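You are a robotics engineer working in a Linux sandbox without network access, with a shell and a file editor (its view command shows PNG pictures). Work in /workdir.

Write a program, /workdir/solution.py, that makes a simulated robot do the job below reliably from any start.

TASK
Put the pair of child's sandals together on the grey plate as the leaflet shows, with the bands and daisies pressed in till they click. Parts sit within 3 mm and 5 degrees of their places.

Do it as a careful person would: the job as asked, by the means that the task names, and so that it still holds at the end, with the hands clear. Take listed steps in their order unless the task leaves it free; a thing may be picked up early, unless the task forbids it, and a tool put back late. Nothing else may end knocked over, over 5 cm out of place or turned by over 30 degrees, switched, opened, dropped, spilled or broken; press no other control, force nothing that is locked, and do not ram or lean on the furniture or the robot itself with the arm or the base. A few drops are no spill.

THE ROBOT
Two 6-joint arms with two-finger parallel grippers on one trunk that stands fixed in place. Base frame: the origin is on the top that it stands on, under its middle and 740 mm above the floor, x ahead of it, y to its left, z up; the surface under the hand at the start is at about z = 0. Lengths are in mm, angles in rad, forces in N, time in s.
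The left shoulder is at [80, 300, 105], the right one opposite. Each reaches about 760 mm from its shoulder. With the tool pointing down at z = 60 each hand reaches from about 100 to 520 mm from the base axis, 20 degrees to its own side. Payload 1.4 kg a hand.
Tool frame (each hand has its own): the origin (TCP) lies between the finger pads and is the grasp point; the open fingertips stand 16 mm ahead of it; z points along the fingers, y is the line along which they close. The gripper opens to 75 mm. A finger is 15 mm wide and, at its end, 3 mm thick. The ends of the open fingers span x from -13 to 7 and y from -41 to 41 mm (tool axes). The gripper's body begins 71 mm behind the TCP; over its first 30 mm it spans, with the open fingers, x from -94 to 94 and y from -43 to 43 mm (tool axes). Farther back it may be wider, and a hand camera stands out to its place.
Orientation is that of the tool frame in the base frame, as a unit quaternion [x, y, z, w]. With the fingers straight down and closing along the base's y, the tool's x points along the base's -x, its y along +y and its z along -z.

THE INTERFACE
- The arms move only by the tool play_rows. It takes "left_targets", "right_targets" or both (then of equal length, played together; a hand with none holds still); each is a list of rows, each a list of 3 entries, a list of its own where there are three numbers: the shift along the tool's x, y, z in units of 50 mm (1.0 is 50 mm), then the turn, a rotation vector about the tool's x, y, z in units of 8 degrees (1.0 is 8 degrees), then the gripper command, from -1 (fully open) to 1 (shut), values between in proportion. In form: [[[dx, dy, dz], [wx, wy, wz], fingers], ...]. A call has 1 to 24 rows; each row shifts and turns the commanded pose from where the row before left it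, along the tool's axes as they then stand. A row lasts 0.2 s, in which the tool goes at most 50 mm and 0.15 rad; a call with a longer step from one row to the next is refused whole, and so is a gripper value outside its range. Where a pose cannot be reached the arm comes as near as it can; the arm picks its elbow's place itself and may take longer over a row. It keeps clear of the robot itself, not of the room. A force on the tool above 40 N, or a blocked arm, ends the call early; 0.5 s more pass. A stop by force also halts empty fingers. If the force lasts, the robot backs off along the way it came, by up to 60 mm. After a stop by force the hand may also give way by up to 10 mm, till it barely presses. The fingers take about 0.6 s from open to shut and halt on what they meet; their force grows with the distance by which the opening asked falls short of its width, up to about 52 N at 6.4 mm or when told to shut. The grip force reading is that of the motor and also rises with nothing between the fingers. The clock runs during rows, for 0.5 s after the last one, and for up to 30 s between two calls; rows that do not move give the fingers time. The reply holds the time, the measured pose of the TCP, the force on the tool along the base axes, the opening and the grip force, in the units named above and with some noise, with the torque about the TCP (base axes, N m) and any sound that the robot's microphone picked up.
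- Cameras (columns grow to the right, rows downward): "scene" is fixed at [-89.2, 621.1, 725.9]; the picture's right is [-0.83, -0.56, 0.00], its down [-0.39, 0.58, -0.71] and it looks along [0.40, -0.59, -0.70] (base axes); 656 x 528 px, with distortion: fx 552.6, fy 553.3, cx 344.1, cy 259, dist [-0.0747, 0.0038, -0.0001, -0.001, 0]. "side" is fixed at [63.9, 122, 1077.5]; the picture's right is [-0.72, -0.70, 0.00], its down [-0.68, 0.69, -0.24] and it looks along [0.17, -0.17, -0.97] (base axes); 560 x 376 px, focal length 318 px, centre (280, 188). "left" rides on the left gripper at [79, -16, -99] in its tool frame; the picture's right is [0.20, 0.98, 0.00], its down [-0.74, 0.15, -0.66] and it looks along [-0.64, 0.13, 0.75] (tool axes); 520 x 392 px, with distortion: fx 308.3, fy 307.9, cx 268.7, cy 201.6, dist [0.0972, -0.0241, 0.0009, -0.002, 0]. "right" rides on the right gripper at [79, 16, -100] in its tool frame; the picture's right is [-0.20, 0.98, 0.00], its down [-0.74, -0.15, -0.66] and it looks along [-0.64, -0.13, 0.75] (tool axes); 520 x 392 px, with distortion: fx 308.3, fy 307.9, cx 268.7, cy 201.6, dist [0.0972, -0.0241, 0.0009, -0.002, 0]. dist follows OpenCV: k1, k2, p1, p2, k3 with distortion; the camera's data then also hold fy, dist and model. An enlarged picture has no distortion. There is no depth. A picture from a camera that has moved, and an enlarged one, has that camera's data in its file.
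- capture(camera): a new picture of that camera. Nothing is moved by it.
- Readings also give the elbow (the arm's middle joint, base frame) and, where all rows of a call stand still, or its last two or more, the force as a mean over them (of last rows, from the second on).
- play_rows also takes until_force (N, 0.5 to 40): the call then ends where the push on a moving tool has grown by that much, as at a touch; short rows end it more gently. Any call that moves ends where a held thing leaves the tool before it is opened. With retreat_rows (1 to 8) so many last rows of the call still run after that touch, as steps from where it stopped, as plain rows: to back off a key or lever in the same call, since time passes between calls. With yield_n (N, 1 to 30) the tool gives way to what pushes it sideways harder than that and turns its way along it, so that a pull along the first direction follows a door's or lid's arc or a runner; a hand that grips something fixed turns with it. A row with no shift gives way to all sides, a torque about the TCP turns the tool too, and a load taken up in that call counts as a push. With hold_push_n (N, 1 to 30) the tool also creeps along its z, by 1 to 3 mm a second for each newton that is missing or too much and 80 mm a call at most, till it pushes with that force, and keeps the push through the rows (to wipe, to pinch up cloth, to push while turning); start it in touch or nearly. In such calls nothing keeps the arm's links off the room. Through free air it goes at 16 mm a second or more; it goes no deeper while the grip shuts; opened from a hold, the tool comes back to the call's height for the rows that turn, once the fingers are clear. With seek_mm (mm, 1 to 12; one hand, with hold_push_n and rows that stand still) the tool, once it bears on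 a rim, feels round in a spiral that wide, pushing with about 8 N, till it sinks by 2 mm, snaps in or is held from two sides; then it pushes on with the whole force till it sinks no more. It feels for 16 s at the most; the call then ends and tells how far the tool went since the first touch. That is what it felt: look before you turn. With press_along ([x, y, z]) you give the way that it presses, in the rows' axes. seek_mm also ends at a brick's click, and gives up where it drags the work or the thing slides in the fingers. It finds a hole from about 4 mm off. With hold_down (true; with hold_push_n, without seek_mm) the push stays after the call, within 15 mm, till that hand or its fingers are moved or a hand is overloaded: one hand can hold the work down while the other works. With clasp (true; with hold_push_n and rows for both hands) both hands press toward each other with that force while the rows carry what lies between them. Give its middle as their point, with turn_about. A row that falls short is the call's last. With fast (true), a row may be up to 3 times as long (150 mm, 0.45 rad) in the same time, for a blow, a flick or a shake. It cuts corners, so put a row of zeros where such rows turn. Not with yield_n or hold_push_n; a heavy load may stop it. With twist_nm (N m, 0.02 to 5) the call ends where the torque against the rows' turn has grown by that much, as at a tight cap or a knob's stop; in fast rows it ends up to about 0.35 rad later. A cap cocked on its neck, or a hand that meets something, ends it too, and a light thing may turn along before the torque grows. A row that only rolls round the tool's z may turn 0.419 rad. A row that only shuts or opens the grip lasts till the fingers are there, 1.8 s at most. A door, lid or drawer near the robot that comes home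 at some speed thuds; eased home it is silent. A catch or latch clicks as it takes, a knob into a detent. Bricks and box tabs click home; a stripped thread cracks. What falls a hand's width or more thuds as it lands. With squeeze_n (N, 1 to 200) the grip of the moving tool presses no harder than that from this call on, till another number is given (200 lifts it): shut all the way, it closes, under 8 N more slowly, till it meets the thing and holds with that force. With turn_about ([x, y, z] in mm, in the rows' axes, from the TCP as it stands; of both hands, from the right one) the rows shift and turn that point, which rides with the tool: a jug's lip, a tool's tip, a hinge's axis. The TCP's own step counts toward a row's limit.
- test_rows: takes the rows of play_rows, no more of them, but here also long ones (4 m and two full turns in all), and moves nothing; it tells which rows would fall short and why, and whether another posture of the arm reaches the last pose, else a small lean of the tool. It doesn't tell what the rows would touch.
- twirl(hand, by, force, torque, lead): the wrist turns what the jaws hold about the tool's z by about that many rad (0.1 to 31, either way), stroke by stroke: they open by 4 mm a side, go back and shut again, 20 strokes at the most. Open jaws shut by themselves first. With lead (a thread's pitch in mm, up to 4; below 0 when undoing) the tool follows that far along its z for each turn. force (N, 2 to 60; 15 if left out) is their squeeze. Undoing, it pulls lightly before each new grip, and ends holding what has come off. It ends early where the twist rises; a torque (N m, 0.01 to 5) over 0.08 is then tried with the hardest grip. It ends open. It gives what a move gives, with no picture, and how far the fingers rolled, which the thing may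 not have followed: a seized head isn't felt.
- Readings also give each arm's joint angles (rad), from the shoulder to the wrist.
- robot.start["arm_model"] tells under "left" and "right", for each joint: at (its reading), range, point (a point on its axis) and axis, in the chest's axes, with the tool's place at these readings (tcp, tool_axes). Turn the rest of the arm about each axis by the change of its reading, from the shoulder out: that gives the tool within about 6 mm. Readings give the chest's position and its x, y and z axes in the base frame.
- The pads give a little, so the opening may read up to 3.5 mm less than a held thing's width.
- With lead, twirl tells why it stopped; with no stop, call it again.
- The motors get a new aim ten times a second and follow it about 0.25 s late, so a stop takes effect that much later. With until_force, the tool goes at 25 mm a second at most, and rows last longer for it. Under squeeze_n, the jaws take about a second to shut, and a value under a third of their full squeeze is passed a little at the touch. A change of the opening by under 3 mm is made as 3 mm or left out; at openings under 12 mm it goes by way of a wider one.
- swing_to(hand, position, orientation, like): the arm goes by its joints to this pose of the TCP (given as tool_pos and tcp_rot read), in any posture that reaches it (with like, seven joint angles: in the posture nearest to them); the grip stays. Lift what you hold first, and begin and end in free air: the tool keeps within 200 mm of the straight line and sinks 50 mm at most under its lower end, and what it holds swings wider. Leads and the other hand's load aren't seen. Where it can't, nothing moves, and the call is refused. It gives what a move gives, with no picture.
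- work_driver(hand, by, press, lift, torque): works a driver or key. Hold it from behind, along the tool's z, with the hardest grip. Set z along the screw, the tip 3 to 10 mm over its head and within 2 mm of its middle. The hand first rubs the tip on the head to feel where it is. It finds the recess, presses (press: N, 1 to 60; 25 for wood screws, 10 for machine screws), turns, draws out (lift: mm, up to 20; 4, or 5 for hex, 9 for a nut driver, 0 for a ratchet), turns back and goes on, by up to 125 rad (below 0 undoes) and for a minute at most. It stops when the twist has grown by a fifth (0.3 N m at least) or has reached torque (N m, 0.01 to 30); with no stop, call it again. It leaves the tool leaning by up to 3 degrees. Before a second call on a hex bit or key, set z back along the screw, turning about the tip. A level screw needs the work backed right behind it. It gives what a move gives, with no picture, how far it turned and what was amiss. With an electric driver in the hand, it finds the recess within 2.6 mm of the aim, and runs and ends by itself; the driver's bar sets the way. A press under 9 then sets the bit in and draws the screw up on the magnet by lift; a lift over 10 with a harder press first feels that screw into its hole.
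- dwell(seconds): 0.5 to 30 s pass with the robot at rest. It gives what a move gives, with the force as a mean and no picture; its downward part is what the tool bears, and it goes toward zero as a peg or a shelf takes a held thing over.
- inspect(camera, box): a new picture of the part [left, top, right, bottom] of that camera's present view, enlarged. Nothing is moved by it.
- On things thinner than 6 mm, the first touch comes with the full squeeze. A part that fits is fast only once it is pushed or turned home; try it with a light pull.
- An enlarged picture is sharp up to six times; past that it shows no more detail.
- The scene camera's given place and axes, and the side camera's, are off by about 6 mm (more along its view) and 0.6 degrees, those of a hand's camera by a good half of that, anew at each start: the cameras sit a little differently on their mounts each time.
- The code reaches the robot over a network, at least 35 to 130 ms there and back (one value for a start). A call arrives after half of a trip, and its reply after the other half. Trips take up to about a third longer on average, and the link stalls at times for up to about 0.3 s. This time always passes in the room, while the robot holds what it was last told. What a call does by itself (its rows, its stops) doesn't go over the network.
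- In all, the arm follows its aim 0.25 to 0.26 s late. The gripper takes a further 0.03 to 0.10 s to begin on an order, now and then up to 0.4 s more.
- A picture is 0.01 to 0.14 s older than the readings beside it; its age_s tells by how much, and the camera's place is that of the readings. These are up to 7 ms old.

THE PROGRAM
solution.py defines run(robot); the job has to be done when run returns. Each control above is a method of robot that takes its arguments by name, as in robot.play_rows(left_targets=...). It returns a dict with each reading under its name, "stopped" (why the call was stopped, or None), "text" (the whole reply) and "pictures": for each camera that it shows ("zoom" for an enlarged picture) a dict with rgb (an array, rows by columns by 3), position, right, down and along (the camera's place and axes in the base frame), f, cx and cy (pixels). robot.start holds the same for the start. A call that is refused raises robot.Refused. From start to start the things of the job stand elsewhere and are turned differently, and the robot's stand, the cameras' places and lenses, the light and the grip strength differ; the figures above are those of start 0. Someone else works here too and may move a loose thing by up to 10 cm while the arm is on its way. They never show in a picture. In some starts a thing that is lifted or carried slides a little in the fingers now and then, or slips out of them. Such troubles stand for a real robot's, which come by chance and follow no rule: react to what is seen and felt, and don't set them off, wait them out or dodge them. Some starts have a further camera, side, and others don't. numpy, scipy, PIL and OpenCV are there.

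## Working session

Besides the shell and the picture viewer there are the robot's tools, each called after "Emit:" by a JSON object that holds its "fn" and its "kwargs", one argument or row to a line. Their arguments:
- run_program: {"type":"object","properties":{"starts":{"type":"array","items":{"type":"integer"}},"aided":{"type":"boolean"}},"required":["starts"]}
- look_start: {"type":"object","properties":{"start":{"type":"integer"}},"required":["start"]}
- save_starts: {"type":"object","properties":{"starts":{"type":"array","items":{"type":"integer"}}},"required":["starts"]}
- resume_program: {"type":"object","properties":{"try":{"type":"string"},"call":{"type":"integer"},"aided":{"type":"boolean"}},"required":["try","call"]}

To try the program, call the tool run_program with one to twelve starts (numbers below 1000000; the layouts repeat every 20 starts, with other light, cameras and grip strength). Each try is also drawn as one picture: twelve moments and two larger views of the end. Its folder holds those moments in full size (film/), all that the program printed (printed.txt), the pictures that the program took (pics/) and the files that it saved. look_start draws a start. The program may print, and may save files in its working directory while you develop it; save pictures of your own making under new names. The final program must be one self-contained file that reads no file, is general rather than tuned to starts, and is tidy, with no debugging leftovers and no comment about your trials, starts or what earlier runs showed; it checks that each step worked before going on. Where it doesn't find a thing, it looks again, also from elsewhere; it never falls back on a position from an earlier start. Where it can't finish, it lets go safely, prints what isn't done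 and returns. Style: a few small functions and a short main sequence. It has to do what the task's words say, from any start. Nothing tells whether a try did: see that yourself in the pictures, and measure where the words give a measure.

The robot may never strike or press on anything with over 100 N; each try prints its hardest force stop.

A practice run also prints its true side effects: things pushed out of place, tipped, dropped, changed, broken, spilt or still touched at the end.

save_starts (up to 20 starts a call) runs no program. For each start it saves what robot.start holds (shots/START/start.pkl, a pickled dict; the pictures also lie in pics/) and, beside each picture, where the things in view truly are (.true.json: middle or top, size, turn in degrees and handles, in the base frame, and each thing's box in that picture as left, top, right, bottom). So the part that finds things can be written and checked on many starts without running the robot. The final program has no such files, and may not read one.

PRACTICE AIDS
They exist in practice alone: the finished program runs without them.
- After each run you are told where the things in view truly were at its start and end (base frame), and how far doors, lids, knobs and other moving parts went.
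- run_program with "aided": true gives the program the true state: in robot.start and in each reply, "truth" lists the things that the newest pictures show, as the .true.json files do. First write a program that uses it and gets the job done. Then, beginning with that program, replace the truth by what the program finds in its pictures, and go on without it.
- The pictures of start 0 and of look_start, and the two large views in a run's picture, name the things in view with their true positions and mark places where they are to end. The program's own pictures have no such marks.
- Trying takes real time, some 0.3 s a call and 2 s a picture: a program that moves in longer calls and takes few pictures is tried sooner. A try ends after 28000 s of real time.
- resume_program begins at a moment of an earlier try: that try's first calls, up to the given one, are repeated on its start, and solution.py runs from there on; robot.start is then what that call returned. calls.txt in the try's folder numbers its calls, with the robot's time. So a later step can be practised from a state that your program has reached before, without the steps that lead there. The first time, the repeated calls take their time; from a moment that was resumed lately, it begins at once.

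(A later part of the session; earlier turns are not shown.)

```bash
cd /workdir && cat src/k_job.py
```

```text
# ---------------------------------------------------------------- the steps of the job

PROUD = {'daisy': 3.7, **dict.fromkeys(BANDS, 5), **dict.fromkeys(SOLES, 2.5)}
CLICKS = 2 * (len(BANDS) + 1)
TREAD_CREEP = .6  # so far the soft arm draws a tread back while it pushes it down
BASES = {'tread': 'plate', 'cork': 'tread', 'footbed': 'cork', 'daisy': 'toe', **dict.fromkeys(BANDS, 'footbed')}


class Part:
    """One part on its way into its place."""

    def __init__(self, hands, kind, side):
        self.hands, self.rig, self.scene = hands, hands.rig, hands.scene
        self.body, self.plate = self.scene.bodies[kind, side], self.scene.bodies['plate', None]
        self.base = self.scene.bodies.get((BASES[kind], side), self.plate)
        self.clicks_before, self.shunned, self.plan, self.turned, self.pressed = np.inf, [], None, np.eye(4), 0
        self.setbacks = 0

    def goal(self):
        kind, side = self.body.kind, self.body.side
        across = peg_places(kind, side).mean(0) if kind in BANDS else (0, SIDE[side] * SOLE_OFFSET * (kind == 'tread'))
        return self.base.where() @ shift(*across, {**THICKNESS, 'toe': SOCKET_TOP, 'plate': 0}[self.base.kind])

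    def beneath(self):
        """The bodies of the work by which the part's place is seen."""
        work = [one for one in self.scene.others(self.body) if one.pose is self.plate.pose]
        covered = [(BASES[one.kind], one.side) for one in work if one.kind in SOLES]
        return [one for one in work if (one.kind, one.side) not in covered and (self.body.kind in SOLES or one.side == self.body.side)]

    def miss(self):
        """How far the part's holes or pegs are at the most beside their places, and how far above them."""
        marks = self.body.shape.marks
        off = apply(inv(self.goal() @ self.turned) @ self.hands.pose_of(self.body), marks) - marks
        return length(off[:, :2]).max(), off[:, 2].max()

    def clicked(self):
        return self.body.kind not in SOLES and self.rig.clicks > self.clicks_before

    def is_in(self):
        beside, above = self.miss()
        on_fingertips = 2 if self.body.holder and self.body.kind == 'tread' else 0
        return self.clicked() or (beside < 2.8 and -2.5 < above < PROUD[self.body.kind] + on_fingertips)

    def is_home(self):
        return not self.body.holder and (self.is_in() if self.body.kind in SOLES else self.clicked())

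    def hinders(self, part):
        """How much of another part, or of its place, lies under this one."""
        points = apply(np.array([part.body.pose.T, part.goal()]), part.body.shape.cloud)
        return Relief([self.body]).hits(points, FINE).mean()

    def make_plan(self):
        self.plan = Planner(self.rig, self.body, self.goal(), Relief(self.scene.others(self.body)), self.setbacks)

    def pick(self):
        hands, body, grasps = self.hands, self.body, self.plan.grasps
        side, i, skew = self.plan.pick(self.shunned)
        dbg('pick', body.kind, body.side, side, grasps.places[i], grasps.widths[i], 'tilt', np.degrees(np.arccos(-(body.pose.T @ grasps.poses[i])[2, 2])).round(), 'at', mmdeg(body.pose.T).round(), 'skew', mmdeg(skew)[3:], 'cost', grasps.costs[i])  #D
        self.shunned.append((side, i))
        hands.park(other(side))
        self.rig.set_fingers(side, grasps.openings[i])
        hands.bring(side, body.pose.T @ grasps.poses[i] @ skew @ grasps.back[i])
        if body.kind == 'daisy' and hands.is_turned_over(body, side):
            return
        hands.take(side, body, grasps, i, [side], skew)
        hands.lift(side, 30)
        hands.look_at(body, [side], sure=spread(4, 8))

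    def hand_over(self, j, meeting):
        hands, body, grasps = self.hands, self.body, self.plan.grasps
        giver, taker, opening = body.holder, other(body.holder), grasps.openings[body.grasp]
        dbg('hand over', grasps.places[j], grasps.widths[j], mmdeg(meeting).round())  #D
        hands.park(taker)
        hands.bring(giver, meeting @ inv(body.pose.T))
        self.rig.set_fingers(taker, grasps.openings[j])
        hands.bring(taker, hands.pose_of(body) @ grasps.before[j])
        hands.take(taker, body, grasps, j, [giver, taker])
        hands.let_go(giver, opening)
        hands.look_at(body, [giver, taker], sure=spread(4, 8))

    def put_down(self):
        hands, body, side = self.hands, self.body, self.body.holder
        tool = self.plan.resting_place(side, inv(body.pose.T), body.grasp) @ inv(body.pose.T)
        dbg('put down', mmdeg(tool @ body.pose.T).round())  #D
        hands.park(other(side))
        hands.bring(side, shift(z=35) @ tool)
        self.rig.go(side, shift(z=-5) @ tool, 3, until_force=8)
        hands.let_go(side, self.plan.grasps.openings[body.grasp])
        if body.kind not in SOLES:
            hands.search(body)

    def push_out(self):
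        """Pushes the part out of a nook with shut fingertips."""
        hands, body = self.hands, self.body
        side, start, end = self.plan.sweep()
        dbg('push out', side, mmdeg(body.pose.T).round(), mmdeg(start).round(), (end - start)[:2, 3].round())  #D
        hands.park(other(side))
        self.rig.set_fingers(side, 0, squeeze_n=12)
        hands.bring(side, start @ shift(z=-STAND_OFF))
        for short in (14, 0):
            hands.look_at(body, [side], self.beneath(), hidden=True)
            self.rig.go(side, start @ shift(z=-short), 9, until_force=10)
        dbg('  behind it', werr(self.rig.tool(side), start), self.rig.reply['stopped'])  #D
        self.rig.go(side, end, 5, until_force=10)
        dbg('  pushed', werr(self.rig.tool(side), end), self.rig.reply['stopped'])  #D
        body.pose.T = shift(*(self.rig.tool(side) - start)[:2, 3]) @ body.pose.T
        self.rig.go(side, self.rig.tool(side) @ shift(z=-STAND_OFF))
        hands.search(body)

    def tool_at(self, height):
        return self.goal() @ self.turned @ shift(z=height) @ inv(self.body.pose.T)

    def hover(self):
        """Brings the part over its place and the other hand's camera beside it; returns the cameras that see it."""
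        hands, body, side, entry = self.hands, self.body, self.body.holder, ENTRY[self.body.kind]
        hands.park(other(side))
        hands.bring(side, self.tool_at(entry + 24))
        points = apply(self.goal() @ self.turned @ shift(z=entry), some(body.shape.cloud, 60))
        low, *later = [hands.arm_at(side, T) for T in (self.tool_at(entry), self.tool_at(0), self.tool_at(0) @ shift(z=-STAND_OFF))]
        distances = 165 + .6 * body.shape.radius, 320
        return [side] + [other(side)] * hands.observe(other(side), points, distances, [hands.eye(side)], [low], later)

    def line_up(self, cameras, heights):
        """Brings the part just over its place in stages, with a look before each."""
        hands, body, entry = self.hands, self.body, ENTRY[self.body.kind]
        for height in heights:
            hands.look_at(body, cameras, self.beneath())
            dbg_miss(self)  #D
            hands.go(body.holder, self.tool_at(entry + height))
        for _ in range(3):
            if self.miss()[0] > 1:
                dbg_miss(self)  #D
                hands.go(body.holder, self.tool_at(entry + heights[-1]))

    def lower(self, cameras, aside):
        """Lowers the part, at first only so far that it cannot jam; tells whether it went in."""
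        body, entry, self.clicks_before = self.body, ENTRY[self.body.kind], self.rig.clicks
        aside = aside + self.goal()[:2, 0] * TREAD_CREEP * (body.kind == 'tread')
        for height, step in [(entry - 6.5, 10)] * (entry > 8) + [(-4, 6)]:
            self.rig.go(body.holder, shift(*aside) @ self.tool_at(height), step, until_force=11)
            dbg('in', self.rig.reply['stopped'] and self.rig.reply['stopped'][:17], self.rig.reply.get('heard'))  #D
            dbg_miss(self)  #D
            if self.clicked():
                return True
            self.hands.look_at(body, cameras, self.beneath(), hidden=body.kind == 'daisy')
            dbg_miss(self)  #D
            if height > 0 and self.miss()[1] > height + 3.5:
                return False
        return self.is_in()

    def press(self, forces=(20, 22, 25, 28)):
        """Pushes the part down with the fingertips till it clicks: each time harder, and against the way that it leaned."""
        hands, body = self.hands, self.body
        side, touch = self.plan.pressing()
        way = way_of_giving(side, self.rig.arms[side].angles(shift(*apply(body.pose.T, body.shape.crown)) @ touch))

        def tips_at(height):
            return shift(*apply(body.pose.T, body.shape.crown) + (height * way if height < 5 else height * UP)) @ touch

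        hands.park(other(side))
        self.rig.set_fingers(side, PARTED[body.kind], squeeze_n=12)
        hands.bring(side, tips_at(30))
        self.pressed, against = self.pressed + 1, np.zeros(2)
        for force in forces:
            for height in (12, 4):
                hands.look_at(body, [side], self.beneath(), spread(1, 1.5))
                hands.go(side, tips_at(height))
            dbg('over', werr(self.rig.tool(side), tips_at(4)), self.rig.reply[side + '_ft_force'])  #D
            self.rig.go(side, shift(*against) @ tips_at(-26), 1.5, until_force=force)
            against -= .8 * np.clip((self.rig.tool(side) - tips_at(0))[:2, 3], -8, 8)
            dbg('press', side, way, self.rig.opening(side), force, self.rig.reply['stopped'] and self.rig.reply['stopped'][:17], self.rig.reply.get('heard'), werr(self.rig.tool(side), tips_at(0)), self.rig.reply[side + '_ft_force'])  #D
            self.rig.go(side, tips_at(25))
            if self.clicked():
                break
        hands.look_at(body, [side], self.beneath())
        dbg_miss(self)  #D

    def set_in(self):
        hands, body, side = self.hands, self.body, self.body.holder
        cameras = self.hover()
        for attempt, aside in enumerate([(0, 0), (0, 0), *circle(1.3, 4)]):
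            self.line_up(cameras, (9, 3, 3)[attempt > 0:])
            if self.lower(cameras, aside):
                hands.let_go(side, self.plan.grasps.releases[body.grasp])
                hands.look_at(body, cameras, self.beneath())
                dbg_miss(self)  #D
                return
            hands.lift(side, ENTRY[body.kind] + 12 - self.miss()[1])
            if self.plan.nearest_goal(side, inv(body.pose.T), body.grasp) is None:
                return
        self.put_down()

    def advance(self):
        """Takes the next step that the part's state calls for."""
        body = self.body
        self.make_plan()
        if not body.holder:
            ready = body.kind not in SOLES and self.is_in() and self.pressed < 2 * len(self.shunned)
            return self.press() if ready else self.pick()
        hold = body.holder, inv(body.pose.T), body.grasp
        k = self.plan.nearest_goal(*hold)
        if k is not None:
            self.turned = inv(self.plan.goals[0]) @ self.plan.goals[k]
            return self.set_in()
        step = body.kind not in SOLES and self.plan.handover(*hold)
        return self.hand_over(*step) if step else self.put_down()

    def regain(self):
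        """Finds out where the part is after a step has failed."""
        hands, body, side = self.hands, self.body, self.body.holder
        if side:
            self.rig.set_fingers(side, 0)
            if hands.feels(side, self.plan.grasps.widths[body.grasp]):
                return self.find_in_hand()
            hands.let_go(side, 40)
            body.pose.T[2, 3] = UNSEEN
        hands.search(body)
        if not self.is_in() and self.plan.is_hemmed_in():
            self.push_out()

    def find_in_hand(self):
        hands, body, side = self.hands, self.body, self.body.holder
        hands.park(other(side))
        hands.lift(side, np.clip(140 - self.rig.tool(side)[2, 3], 0, 40))
        place = apply(self.rig.tool(side), (0, 0, 15))
        seen = hands.observe(other(side), place + 25 * AROUND, (150, 250), [hands.eye(side)], [hands.arm_at(side, self.rig.tool(side))])
        cameras = [side] + [other(side)] * seen
        try:
            hands.look_at(body, cameras, sure=spread(6, 12))
        except Trouble:
            self.put_down()

    def assemble(self):
        """Works on the part till it is home."""
        failed, reason, self.clicks_before = 0, 'it would not go home', self.rig.clicks
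        for _ in range(36):
            try:
                self.regain() if failed else self.advance()
                failed = 0
            except Exception as error:
                failed, reason, self.setbacks = failed + 1, error, self.setbacks + 1
                dbg_error(error)  #D
                dbg('TROUBLE', error, self.rig.reply.get('heard'))  #D
            if self.is_home() and (self.clicked() or not failed):
                return self.join()
            if failed > 4:
                break
        if self.body.holder:
            with contextlib.suppress(Trouble):
                self.put_down()
        raise Trouble(f'the {self.body.side} {self.body.kind} could not be set in: {reason}')

    def join(self):
        """From now on the part moves with the plate."""
        goal = self.goal()
        off = six(inv(goal) @ self.hands.pose_of(self.body)) * (1, 1, 0, 0, 0, 1) * (self.body.kind in SOLES)
        self.body.local = inv(self.plate.pose.T) @ goal @ nudge(off)
        self.body.pose, self.body.holder = self.plate.pose, None

    def press_again(self):
        body, self.clicks_before = self.body, self.rig.clicks
        body.pose, body.local, self.turned = Pose(body.where(), HELD), np.eye(4), np.eye(4)
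        with contextlib.suppress(Trouble):
            self.make_plan()
            self.press((22, 25))
        self.join()


class Sandal:
    """A finished sandal, which the pressing may have pushed off its print."""

    def __init__(self, hands, side):
        self.hands, self.rig, self.scene, self.side = hands, hands.rig, hands.scene, side
        self.plate, self.parts = self.scene.bodies['plate', None], {kind: self.scene.bodies[kind, side] for kind in ORDER}

    def points(self):
        return apply(self.plate.where(), some(self.plate.shape.cloud, 60))

    def look(self, cameras):
        """Measures where it stands on the plate; tells whether both were seen."""
        plate, shown = self.plate, [self.plate, *[self.parts[kind] for kind in ('footbed', *BANDS)]]
        views = self.hands.pictures(cameras, plate, 10)
        watched = self.scene.watch(views, shown)
        plate.pose.set(plate.pose.T, STEADY)
        track(watched, [plate.pose] + plays(views), (8, 5, 3))
        plate.pose.set(plate.pose.T, SLIDING)
        own = Pose(plate.pose.T, SLIDING)
        for part in self.parts.values():
            part.pose = own
        sightings = track(self.scene.watch(views, shown), [plate.pose, own], (5, 3, 2, 1.2))
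        dbg_refine(views, shown, [one.pose.T for one in shown], sightings)  #D
        for part in self.parts.values():
            part.pose, part.local = plate.pose, inv(plate.pose.T) @ part.where()
        dbg('SANDAL', self.side, cameras, mmdeg(self.off()).round(1))  #D
        return all(share > .5 and count > 25 for share, count in [support(sightings, one) for one in shown[:2]])

    def place(self):
        return self.plate.where() @ shift(0, SIDE[self.side] * SOLE_OFFSET, self.parts['footbed'].local[2, 3])

    def off(self):
        return inv(self.place()) @ self.parts['footbed'].where()

    def is_within(self, mm):
        """Whether no part is farther from its place on the plate, from the middle of the soles to the toe band."""
        middles = at_height(np.array([(0, 0), peg_places('toe', self.side).mean(0)]), 0)
        return length(apply(self.off(), middles) - middles).max() < mm

    def check(self):
        """Looks at it from above, if need be with either hand; tells whether it stands on its print."""
        for hand in (self.side, other(self.side)):
            self.hands.park(other(hand))
            if self.hands.observe(hand, self.points(), (260, 360), []) and self.look([hand]):
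                return self.is_within(2.3)
        raise Trouble(f'the {self.side} sandal cannot be made out')

    def slide(self):
        """Takes it by the sides of its heel and slides it onto its print."""
        hands, rig, cork = self.hands, self.rig, self.parts['cork']
        plan = Planner(rig, Body('cork', self.side, cork.shape, cork.where()), cork.where(), Relief(self.scene.others()), 0)
        hand, i, _ = plan.pick()
        hands.park(other(hand))
        rig.set_fingers(hand, plan.grasps.openings[i])
        hands.bring(hand, cork.where() @ plan.grasps.before[i])
        low = hands.arm_at(hand, cork.where() @ plan.grasps.poses[i])
        cameras = [hand] + [other(hand)] * hands.observe(other(hand), self.points(), (260, 360), [hands.eye(hand)], [low])
        try:
            for short in (16, 0):
                self.look(cameras)
                hands.go(hand, cork.where() @ plan.grasps.poses[i] @ shift(z=-short), 9, until_force=12)
            rig.set_fingers(hand, 0, squeeze_n=12)
            dbg('grip', hand, rig.opening(hand))  #D
            for _ in range(4):
                if self.look(cameras) and not self.is_within(1):
                    hands.go(hand, self.place() @ inv(self.parts['footbed'].where()) @ rig.tool(hand), until_force=10)
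        finally:
            hands.let_go(hand, plan.grasps.openings[i])

    def square_up(self):
        for _ in range(4):
            if self.check():
                return
            with contextlib.suppress(Trouble):
                self.slide()
        raise Trouble(f'the {self.side} sandal stands off its print')
```

```bash
cd /workdir && cat src/j_hands.py src/l_main.py; tail -40 runs/064_start169/printed.txt | cut -c1-220
```

```text
# ---------------------------------------------------------------- moves and looks that mind the whole table

PARKED = np.array([-.5, -.3, 1.9, 1.4, 1.57, 0])
STEADY, LYING, HELD = spread((3, 3, .8), (.3, .3, 1.5)), spread(4, 4), spread(2.5, 3)
SLIDING = spread((4, 4, .01), (.01, .01, 2))
AROUND = np.vstack([np.eye(3), -np.eye(3)])


class Hands:
    """The two hands, with what they hold and what they have to keep clear of."""

    def __init__(self, rig, scene):
        self.rig, self.scene = rig, scene

    def load(self, side):
        return next((body for body in self.scene.others() if body.holder == side), None)

    def pose_of(self, body):
        return body.origin(self.rig.postures)

    def eye(self, side):
        return (self.rig.tool(side) @ self.rig.arms[side].mount.T)[:3, 3]

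    def arm_at(self, side, T, load=None):
        return Balls(arm_balls(self.rig.arms[side], self.rig.arms[side].angles(T), self.rig.opening(side), load))

    def obstacles(self, side):
        away = other(side)
        return [Relief(self.scene.others()), self.arm_at(away, self.rig.tool(away), self.load(away))]

    def go(self, side, T, step=15, **options):
        stopped = self.rig.go(side, T, step, **options)
        if stopped:
            raise Trouble(stopped)

    def lift(self, side, height):
        """Raises a hand straight up, and by drawing the arm in where that is out of reach."""
        T = shift(z=height) @ self.rig.tool(side)
        stopped = self.rig.go(side, T, 8)
        if stopped == OUT_OF_REACH:
            missing = (T - self.rig.tool(side))[2, 3]
            stopped = self.rig.swing(side, [self.rig.postures[side].angles() + missing / 450 * np.array([0, -1.2, .3, -.15, 0, 0])])
        if stopped:
            raise Trouble(stopped)

    def try_travel(self, side, angles, obstacles):
        """Moves an arm to joint angles if there is a free way; tells whether it got there."""
        for _ in range(3):
            posture = self.rig.postures[side]
            task = posture.arm, posture.angles(), angles, obstacles, posture.opening, self.load(side)
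            way = free_way(*task, MARGINS[0]) or free_way(*task, MARGINS[1])
            stopped = way and self.rig.swing(side, way)
            dbg_way(side, way)  #D
            if not stopped:
                return bool(way)
            if stopped != OUT_OF_REACH:
                raise Trouble(stopped)
        return False

    def travel(self, side, angles):
        if length(angles - self.rig.postures[side].angles()) > .06 and not self.try_travel(side, angles, self.obstacles(side)):
            self.lift(side, 25)
            if not self.try_travel(side, angles, self.obstacles(side)):
                raise Trouble('there is no free way')

    def bring(self, side, T):
        angles = self.rig.arms[side].angles(T)
        if np.isnan(angles).any():
            raise Trouble(OUT_OF_REACH)
        self.travel(side, angles)

    def observe(self, side, points, distances, other_eyes, screens=(), avoided=()):
        """Brings a hand's camera to where it sees the points; tells whether there is such a place."""
        posture, obstacles, leaflet = self.rig.postures[side], self.obstacles(side), self.scene.bodies['leaflet', None]
        backdrop = Balls([(apply(leaflet.pose.T, leaflet.shape.cloud), 6)])
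        if posture.opening < 70:
            self.rig.set_fingers(side, 75)
        for farther in (1, 1.25, 1.6):
            places = vantage(posture.arm, posture.angles(), points, [*obstacles, *screens, *avoided],
                             [obstacles[0], *screens], backdrop, np.multiply(distances, farther), other_eyes)
            if any(self.try_travel(side, angles, obstacles) for angles in itertools.islice(places, 4)):
                return True
        return False

    def pictures(self, sides, body, margin):
        points = apply(self.pose_of(body), some(body.shape.cloud, 100))
        return [self.rig.look(side, (points[:, None] + margin * AROUND).reshape(-1, 3)) for side in sides]

    def refine(self, views, body, beneath, sure):
        """Fits a body and the work beneath it to pictures; returns the share and the number of its edges that agree."""
        unknowns = [one.pose for one in [body, *beneath[:1]]]
        for pose, certainty in zip(unknowns, (sure, STEADY)):
            pose.set(pose.T, certainty)
        dbg_record(self, views, body, beneath, sure)  #D
        before = [one.origin(views[0].postures) for one in [body, *beneath]]  #D
        sightings = track(self.scene.watch(views, [body, *beneath]), unknowns + plays(views), (6, 4, 2.5, 1.5, 1))
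        dbg_refine(views, [body, *beneath], before, sightings)  #D
        return support(sightings, body)

    def look_at(self, body, sides, beneath=(), sure=HELD, hidden=False):
        """Corrects a body's pose from new pictures, also where it has slid a little; a hidden one need not be recognised."""
        views, expected = self.pictures(sides, body, 25 if beneath else 12), body.pose.T
        share, count = self.refine(views, body, beneath, sure)
        if share < .7:
            new_share, new_count, T = self.scene.fit_near(body, views, expected)
            if new_share > max(share + .1, .6) and new_count > count:
                body.pose.T = T
                share, count = self.refine(views, body, beneath, sure)
        if share < .45:
            body.pose.T = expected
            if not hidden:
                raise Trouble('it is not where it should be')

    def is_turned_over(self, daisy, side):
        """Whether a near look shows that a daisy lies the other way up; its pose is then corrected."""
        views = self.pictures([side], daisy, 12)
        (share, _, _), (other_share, _, T) = [self.scene.best_fit(daisy, views, [daisy.pose.T @ way]) for way in (np.eye(4), TURNED_OVER)]
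        if other_share < max(share + .13, .7):
            return False
        daisy.pose.T = T
        return True

    def let_go(self, side, opening):
        """Opens the fingers and draws them back."""
        body = self.load(side)
        if body:
            body.pose, body.holder, body.local = Pose(self.pose_of(body), HELD), None, np.eye(4)
        self.rig.set_fingers(side, opening)
        self.rig.go(side, self.rig.tool(side) @ shift(z=-STAND_OFF))

    def take(self, side, body, grasps, i, cameras, skew=np.eye(4)):
        """Comes to a grasp in stages, with a look before each, and shuts the fingers."""
        rig, width, outside = self.rig, grasps.widths[i], self.rig.tool(side)
        try:
            for sure, short, step in ((LYING, 16, 12), (HELD, 0, 9)):
                self.look_at(body, cameras, sure=sure)
                aim = self.pose_of(body) @ grasps.poses[i] @ skew @ shift(z=-short)
                stopped = rig.go(side, aim, step, until_force=12)
            for _ in range(2):
                if not stopped and body.kind not in SOLES and length((aim - rig.tool(side))[:3, 3]) > 1.3:
                    dbg('  closing', werr(rig.tool(side), aim))  #D
                    stopped = rig.go(side, aim, until_force=8)
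            dbg('closed in', werr(rig.tool(side), aim), rig.reply['stopped'])  #D
            rig.set_fingers(side, 0, squeeze_n=12 if body.kind in SOLES else 30)
            dbg('grip', side, 'width', rig.opening(side), 'for', width, 'force', rig.reply[side + '_grip_force'])  #D
            if not self.feels(side, width, 2 if body.holder and width > BAND_WALL else 8):
                raise Trouble('the fingers missed it')
        except Trouble:
            rig.set_fingers(side, grasps.openings[i])
            rig.go(side, outside)
            raise
        body.holder, body.grasp, body.pose = side, i, Pose(inv(grasps.poses[i]), HELD)
        if body.kind == 'tread':
            squash = np.clip(rig.opening(side) / (width + 1), .85, 1)
            body.local = grasps.poses[i] @ np.diag([1, squash, 1, 1]) @ body.pose.T

    def feels(self, side, width, excess=8):
        return max(width - 12, .4 * width) < self.rig.opening(side) < width + excess

    def park(self, *sides):
        for side in sides:
            self.travel(side, PARKED)

    def search(self, body):
        """Looks for a body around where it was, and then all over the table."""
        place, views, eyes = np.r_[body.pose.T[:2, 3], 20], [], []
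        unknown = Balls([(place + at_height(circle(60, 8), 0), 60)])
        for side in sorted(SIDE, key=lambda side: -SIDE[side] * place[1]):
            self.park(other(side))
            for _ in range(3):
                if self.observe(side, place + at_height(circle(100), 20), (250, 350), eyes, avoided=[unknown]):
                    views.append(self.rig.look(side))
                    eyes.append(self.eye(side))
            if views and self.scene.find(body, views):
                return
        self.park(*SIDE)
        if not self.scene.find(body, look_round(self.rig)):
            raise Trouble('it is nowhere to be seen')


def in_order(hands):
    """The parts in the leaflet's order; of a pair, first the one that lies in the other's way."""
    for kind in ORDER:
        first, second = [Part(hands, kind, side) for side in SIDE]
        yield from (first, second) if first.hinders(second) >= second.hinders(first) else (second, first)


def make_fast(hands):
    """If something was heard to pop out, presses on the bands and daisies till as many have clicked in again."""
    def all_fast():
        return hands.rig.clicks - hands.rig.pops >= CLICKS

    for kind, side in itertools.product(('instep', 'middle', 'daisy'), SIDE):
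        if not all_fast():
            Part(hands, kind, side).press_again()
    if not all_fast():
        print('A band or a daisy may have come loose again.')


def withdraw(hands):
    """Takes both hands away from the work; what one still holds is first lowered till it rests."""
    for side in SIDE:
        with contextlib.suppress(Trouble):
            if hands.load(side):
                hands.rig.go(side, shift(z=-hands.rig.tool(side)[2, 3]) @ hands.rig.tool(side), 4, until_force=8)
                hands.let_go(side, 75)
            hands.park(side)


def run(robot):
    rig, hands, to_do = Rig(robot), None, list(itertools.product((*ORDER, 'final check'), SIDE))
    try:
        hands = Hands(rig, survey(rig))
        for part in in_order(hands):
            dbg_part(part)  #D
            part.assemble()
            to_do.remove((part.body.kind, part.body.side))
        make_fast(hands)
        for side in SIDE:
            with contextlib.suppress(Trouble):
                Sandal(hands, side).square_up()
                to_do.remove(('final check', side))
    except Exception as error:
        dbg_error(error)  #D
        print(f'Stopped: {error}.')
    if hands:
        withdraw(hands)
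    print('Not done: ' + ', '.join(f'{side} {kind}' for kind, side in to_do) if to_do else 'Both sandals are put together.')
[1016] way right 2
[1019]  refine 179 plate 0.85/60 [0.0, 0.0, 0.0, 0.0, 0.0, 0.0] | footbed 0.91/65 [0.0, 0.0, 0.0, 0.0, 0.0, 0.0] | instep 0.73/72  | middle 0.78/53  | toe 0.80/42 
[1019] SANDAL left ['left'] [-1.1  1.1  0.  -0.  -0.   0.8]
[1025] way right 2
[1026]  refine 180 plate 0.82/15 [0.0, 0.0, 0.0, 0.0, 0.0, 0.0] | footbed 0.96/79 [0.0, 0.0, 0.0, 0.0, 0.0, 0.0] | instep 0.80/102  | middle 0.50/0  | toe 0.50/0 
[1026] SANDAL left ['right'] [-1.9  1.3  0.  -0.  -0.   1.3]
[1029]  refine 181 plate 0.81/10 [0.0, 0.0, 0.0, 0.0, 0.0, 0.0] | footbed 0.91/75 [0.0, 0.0, 0.0, 0.0, 0.0, 0.0] | instep 0.80/104  | middle 0.90/34  | toe 0.50/0 
[1029] SANDAL left ['right'] [-1.9  1.3 -0.  -0.  -0.   1.3]
[1033] grip right 57.2
[1034]  refine 182 plate 0.62/2 [0.0, 0.0, 0.0, 0.0, 0.0, 0.0] | footbed 0.77/46 [0.0, 0.0, 0.0, 0.0, 0.0, 0.0] | instep 0.84/100  | middle 0.94/41  | toe 0.50/0 
[1034] SANDAL left ['right'] [-2.   1.2  0.  -0.  -0.   1.3]
[1035]  refine 183 plate 0.62/2 [0.0, 0.0, 0.0, 0.0, 0.0, 0.0] | footbed 0.77/46 [0.0, 0.0, 0.0, 0.0, 0.0, 0.0] | instep 0.81/97  | middle 0.94/41  | toe 0.50/0 
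[1035] SANDAL left ['right'] [-2.   1.2  0.  -0.  -0.   1.3]
[1036]  refine 184 plate 0.62/2 [0.0, 0.0, 0.0, 0.0, 0.0, 0.0] | footbed 0.77/46 [0.0, 0.0, 0.0, 0.0, 0.0, 0.0] | instep 0.85/101  | middle 0.94/41  | toe 0.50/0 
[1036] SANDAL left ['right'] [-2.   1.2  0.  -0.  -0.   1.4]
[1037]  refine 185 plate 0.62/2 [0.0, 0.0, 0.0, 0.0, 0.0, 0.0] | footbed 0.77/46 [0.0, 0.0, 0.0, 0.0, 0.0, 0.0] | instep 0.83/99  | middle 0.94/41  | toe 0.50/0 
[1037] SANDAL left ['right'] [-2.   1.2  0.  -0.  -0.   1.4]
[1043] way right 2
[1046]  refine 186 plate 0.91/74 [0.0, 0.0, 0.0, 0.0, 0.0, 0.0] | footbed 0.96/63 [0.0, 0.0, 0.0, 0.0, 0.0, 0.0] | instep 0.79/105  | middle 0.95/124  | toe 0.87/78 
[1046] SANDAL left ['left'] [-1.4  1.4 -0.  -0.  -0.   1.6]
[1052] way right 2
[1053]  refine 187 plate 0.86/16 [0.0, 0.0, 0.0, 0.0, 0.0, 0.0] | footbed 0.95/75 [0.0, 0.0, 0.0, 0.0, 0.0, 0.0] | instep 0.85/108  | middle 0.50/0  | toe 0.50/0 
[1053] SANDAL left ['right'] [-1.7  1.2  0.  -0.  -0.   1.6]
[1056]  refine 188 plate 0.81/10 [0.0, 0.0, 0.0, 0.0, 0.0, 0.0] | footbed 0.83/67 [0.0, 0.0, 0.0, 0.0, 0.0, 0.0] | instep 0.81/103  | middle 0.50/0  | toe 0.50/0 
[1056] SANDAL left ['right'] [-1.6  1.3 -0.  -0.  -0.   1.8]
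[1060] grip right 57.8
[1061]  refine 189 plate 0.67/3 [0.0, 0.0, 0.0, 0.0, 0.0, 0.0] | footbed 0.68/36 [0.0, 0.0, 0.0, 0.0, 0.0, 0.0] | instep 0.79/100  | middle 0.50/0  | toe 0.50/0 
[1061] SANDAL left ['right'] [-1.7  1.   0.  -0.  -0.   2. ]
[1062]  refine 190 plate 0.70/4 [0.0, 0.0, 0.0, 0.0, 0.0, 0.0] | footbed 0.68/36 [0.0, 0.0, 0.0, 0.0, 0.0, 0.0] | instep 0.80/101  | middle 0.50/0  | toe 0.50/0 
[1062] SANDAL left ['right'] [-1.7  0.9  0.  -0.  -0.   2. ]
[1063]  refine 191 plate 0.70/4 [0.0, 0.0, 0.0, 0.0, 0.0, 0.0] | footbed 0.68/36 [0.0, 0.0, 0.0, 0.0, 0.0, 0.0] | instep 0.79/99  | middle 0.50/0  | toe 0.50/0 
[1063] SANDAL left ['right'] [-1.7  0.9  0.  -0.  -0.   2. ]
[1064]  refine 192 plate 0.60/3 [0.0, 0.0, 0.0, 0.0, 0.0, 0.0] | footbed 0.68/36 [0.0, 0.0, 0.0, 0.0, 0.0, 0.0] | instep 0.78/97  | middle 0.50/0  | toe 0.50/0 
[1064] SANDAL left ['right'] [-1.7  0.9  0.  -0.  -0.   2. ]
[1070] way right 2
[1071]  refine 193 plate 0.93/60 [0.0, 0.0, 0.0, 0.0, 0.0, 0.0] | footbed 0.94/46 [0.0, 0.0, 0.0, 0.0, 0.0, 0.0] | instep 0.83/76  | middle 0.92/107  | toe 0.88/83 
[1071] SANDAL right ['right'] [-0.8  0.3  0.   0.  -0.  -0.8]
Not done: left final check
.                                                                                                                                                                                                                           
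clicks 8 troubles 0 errors 0 heard []
```

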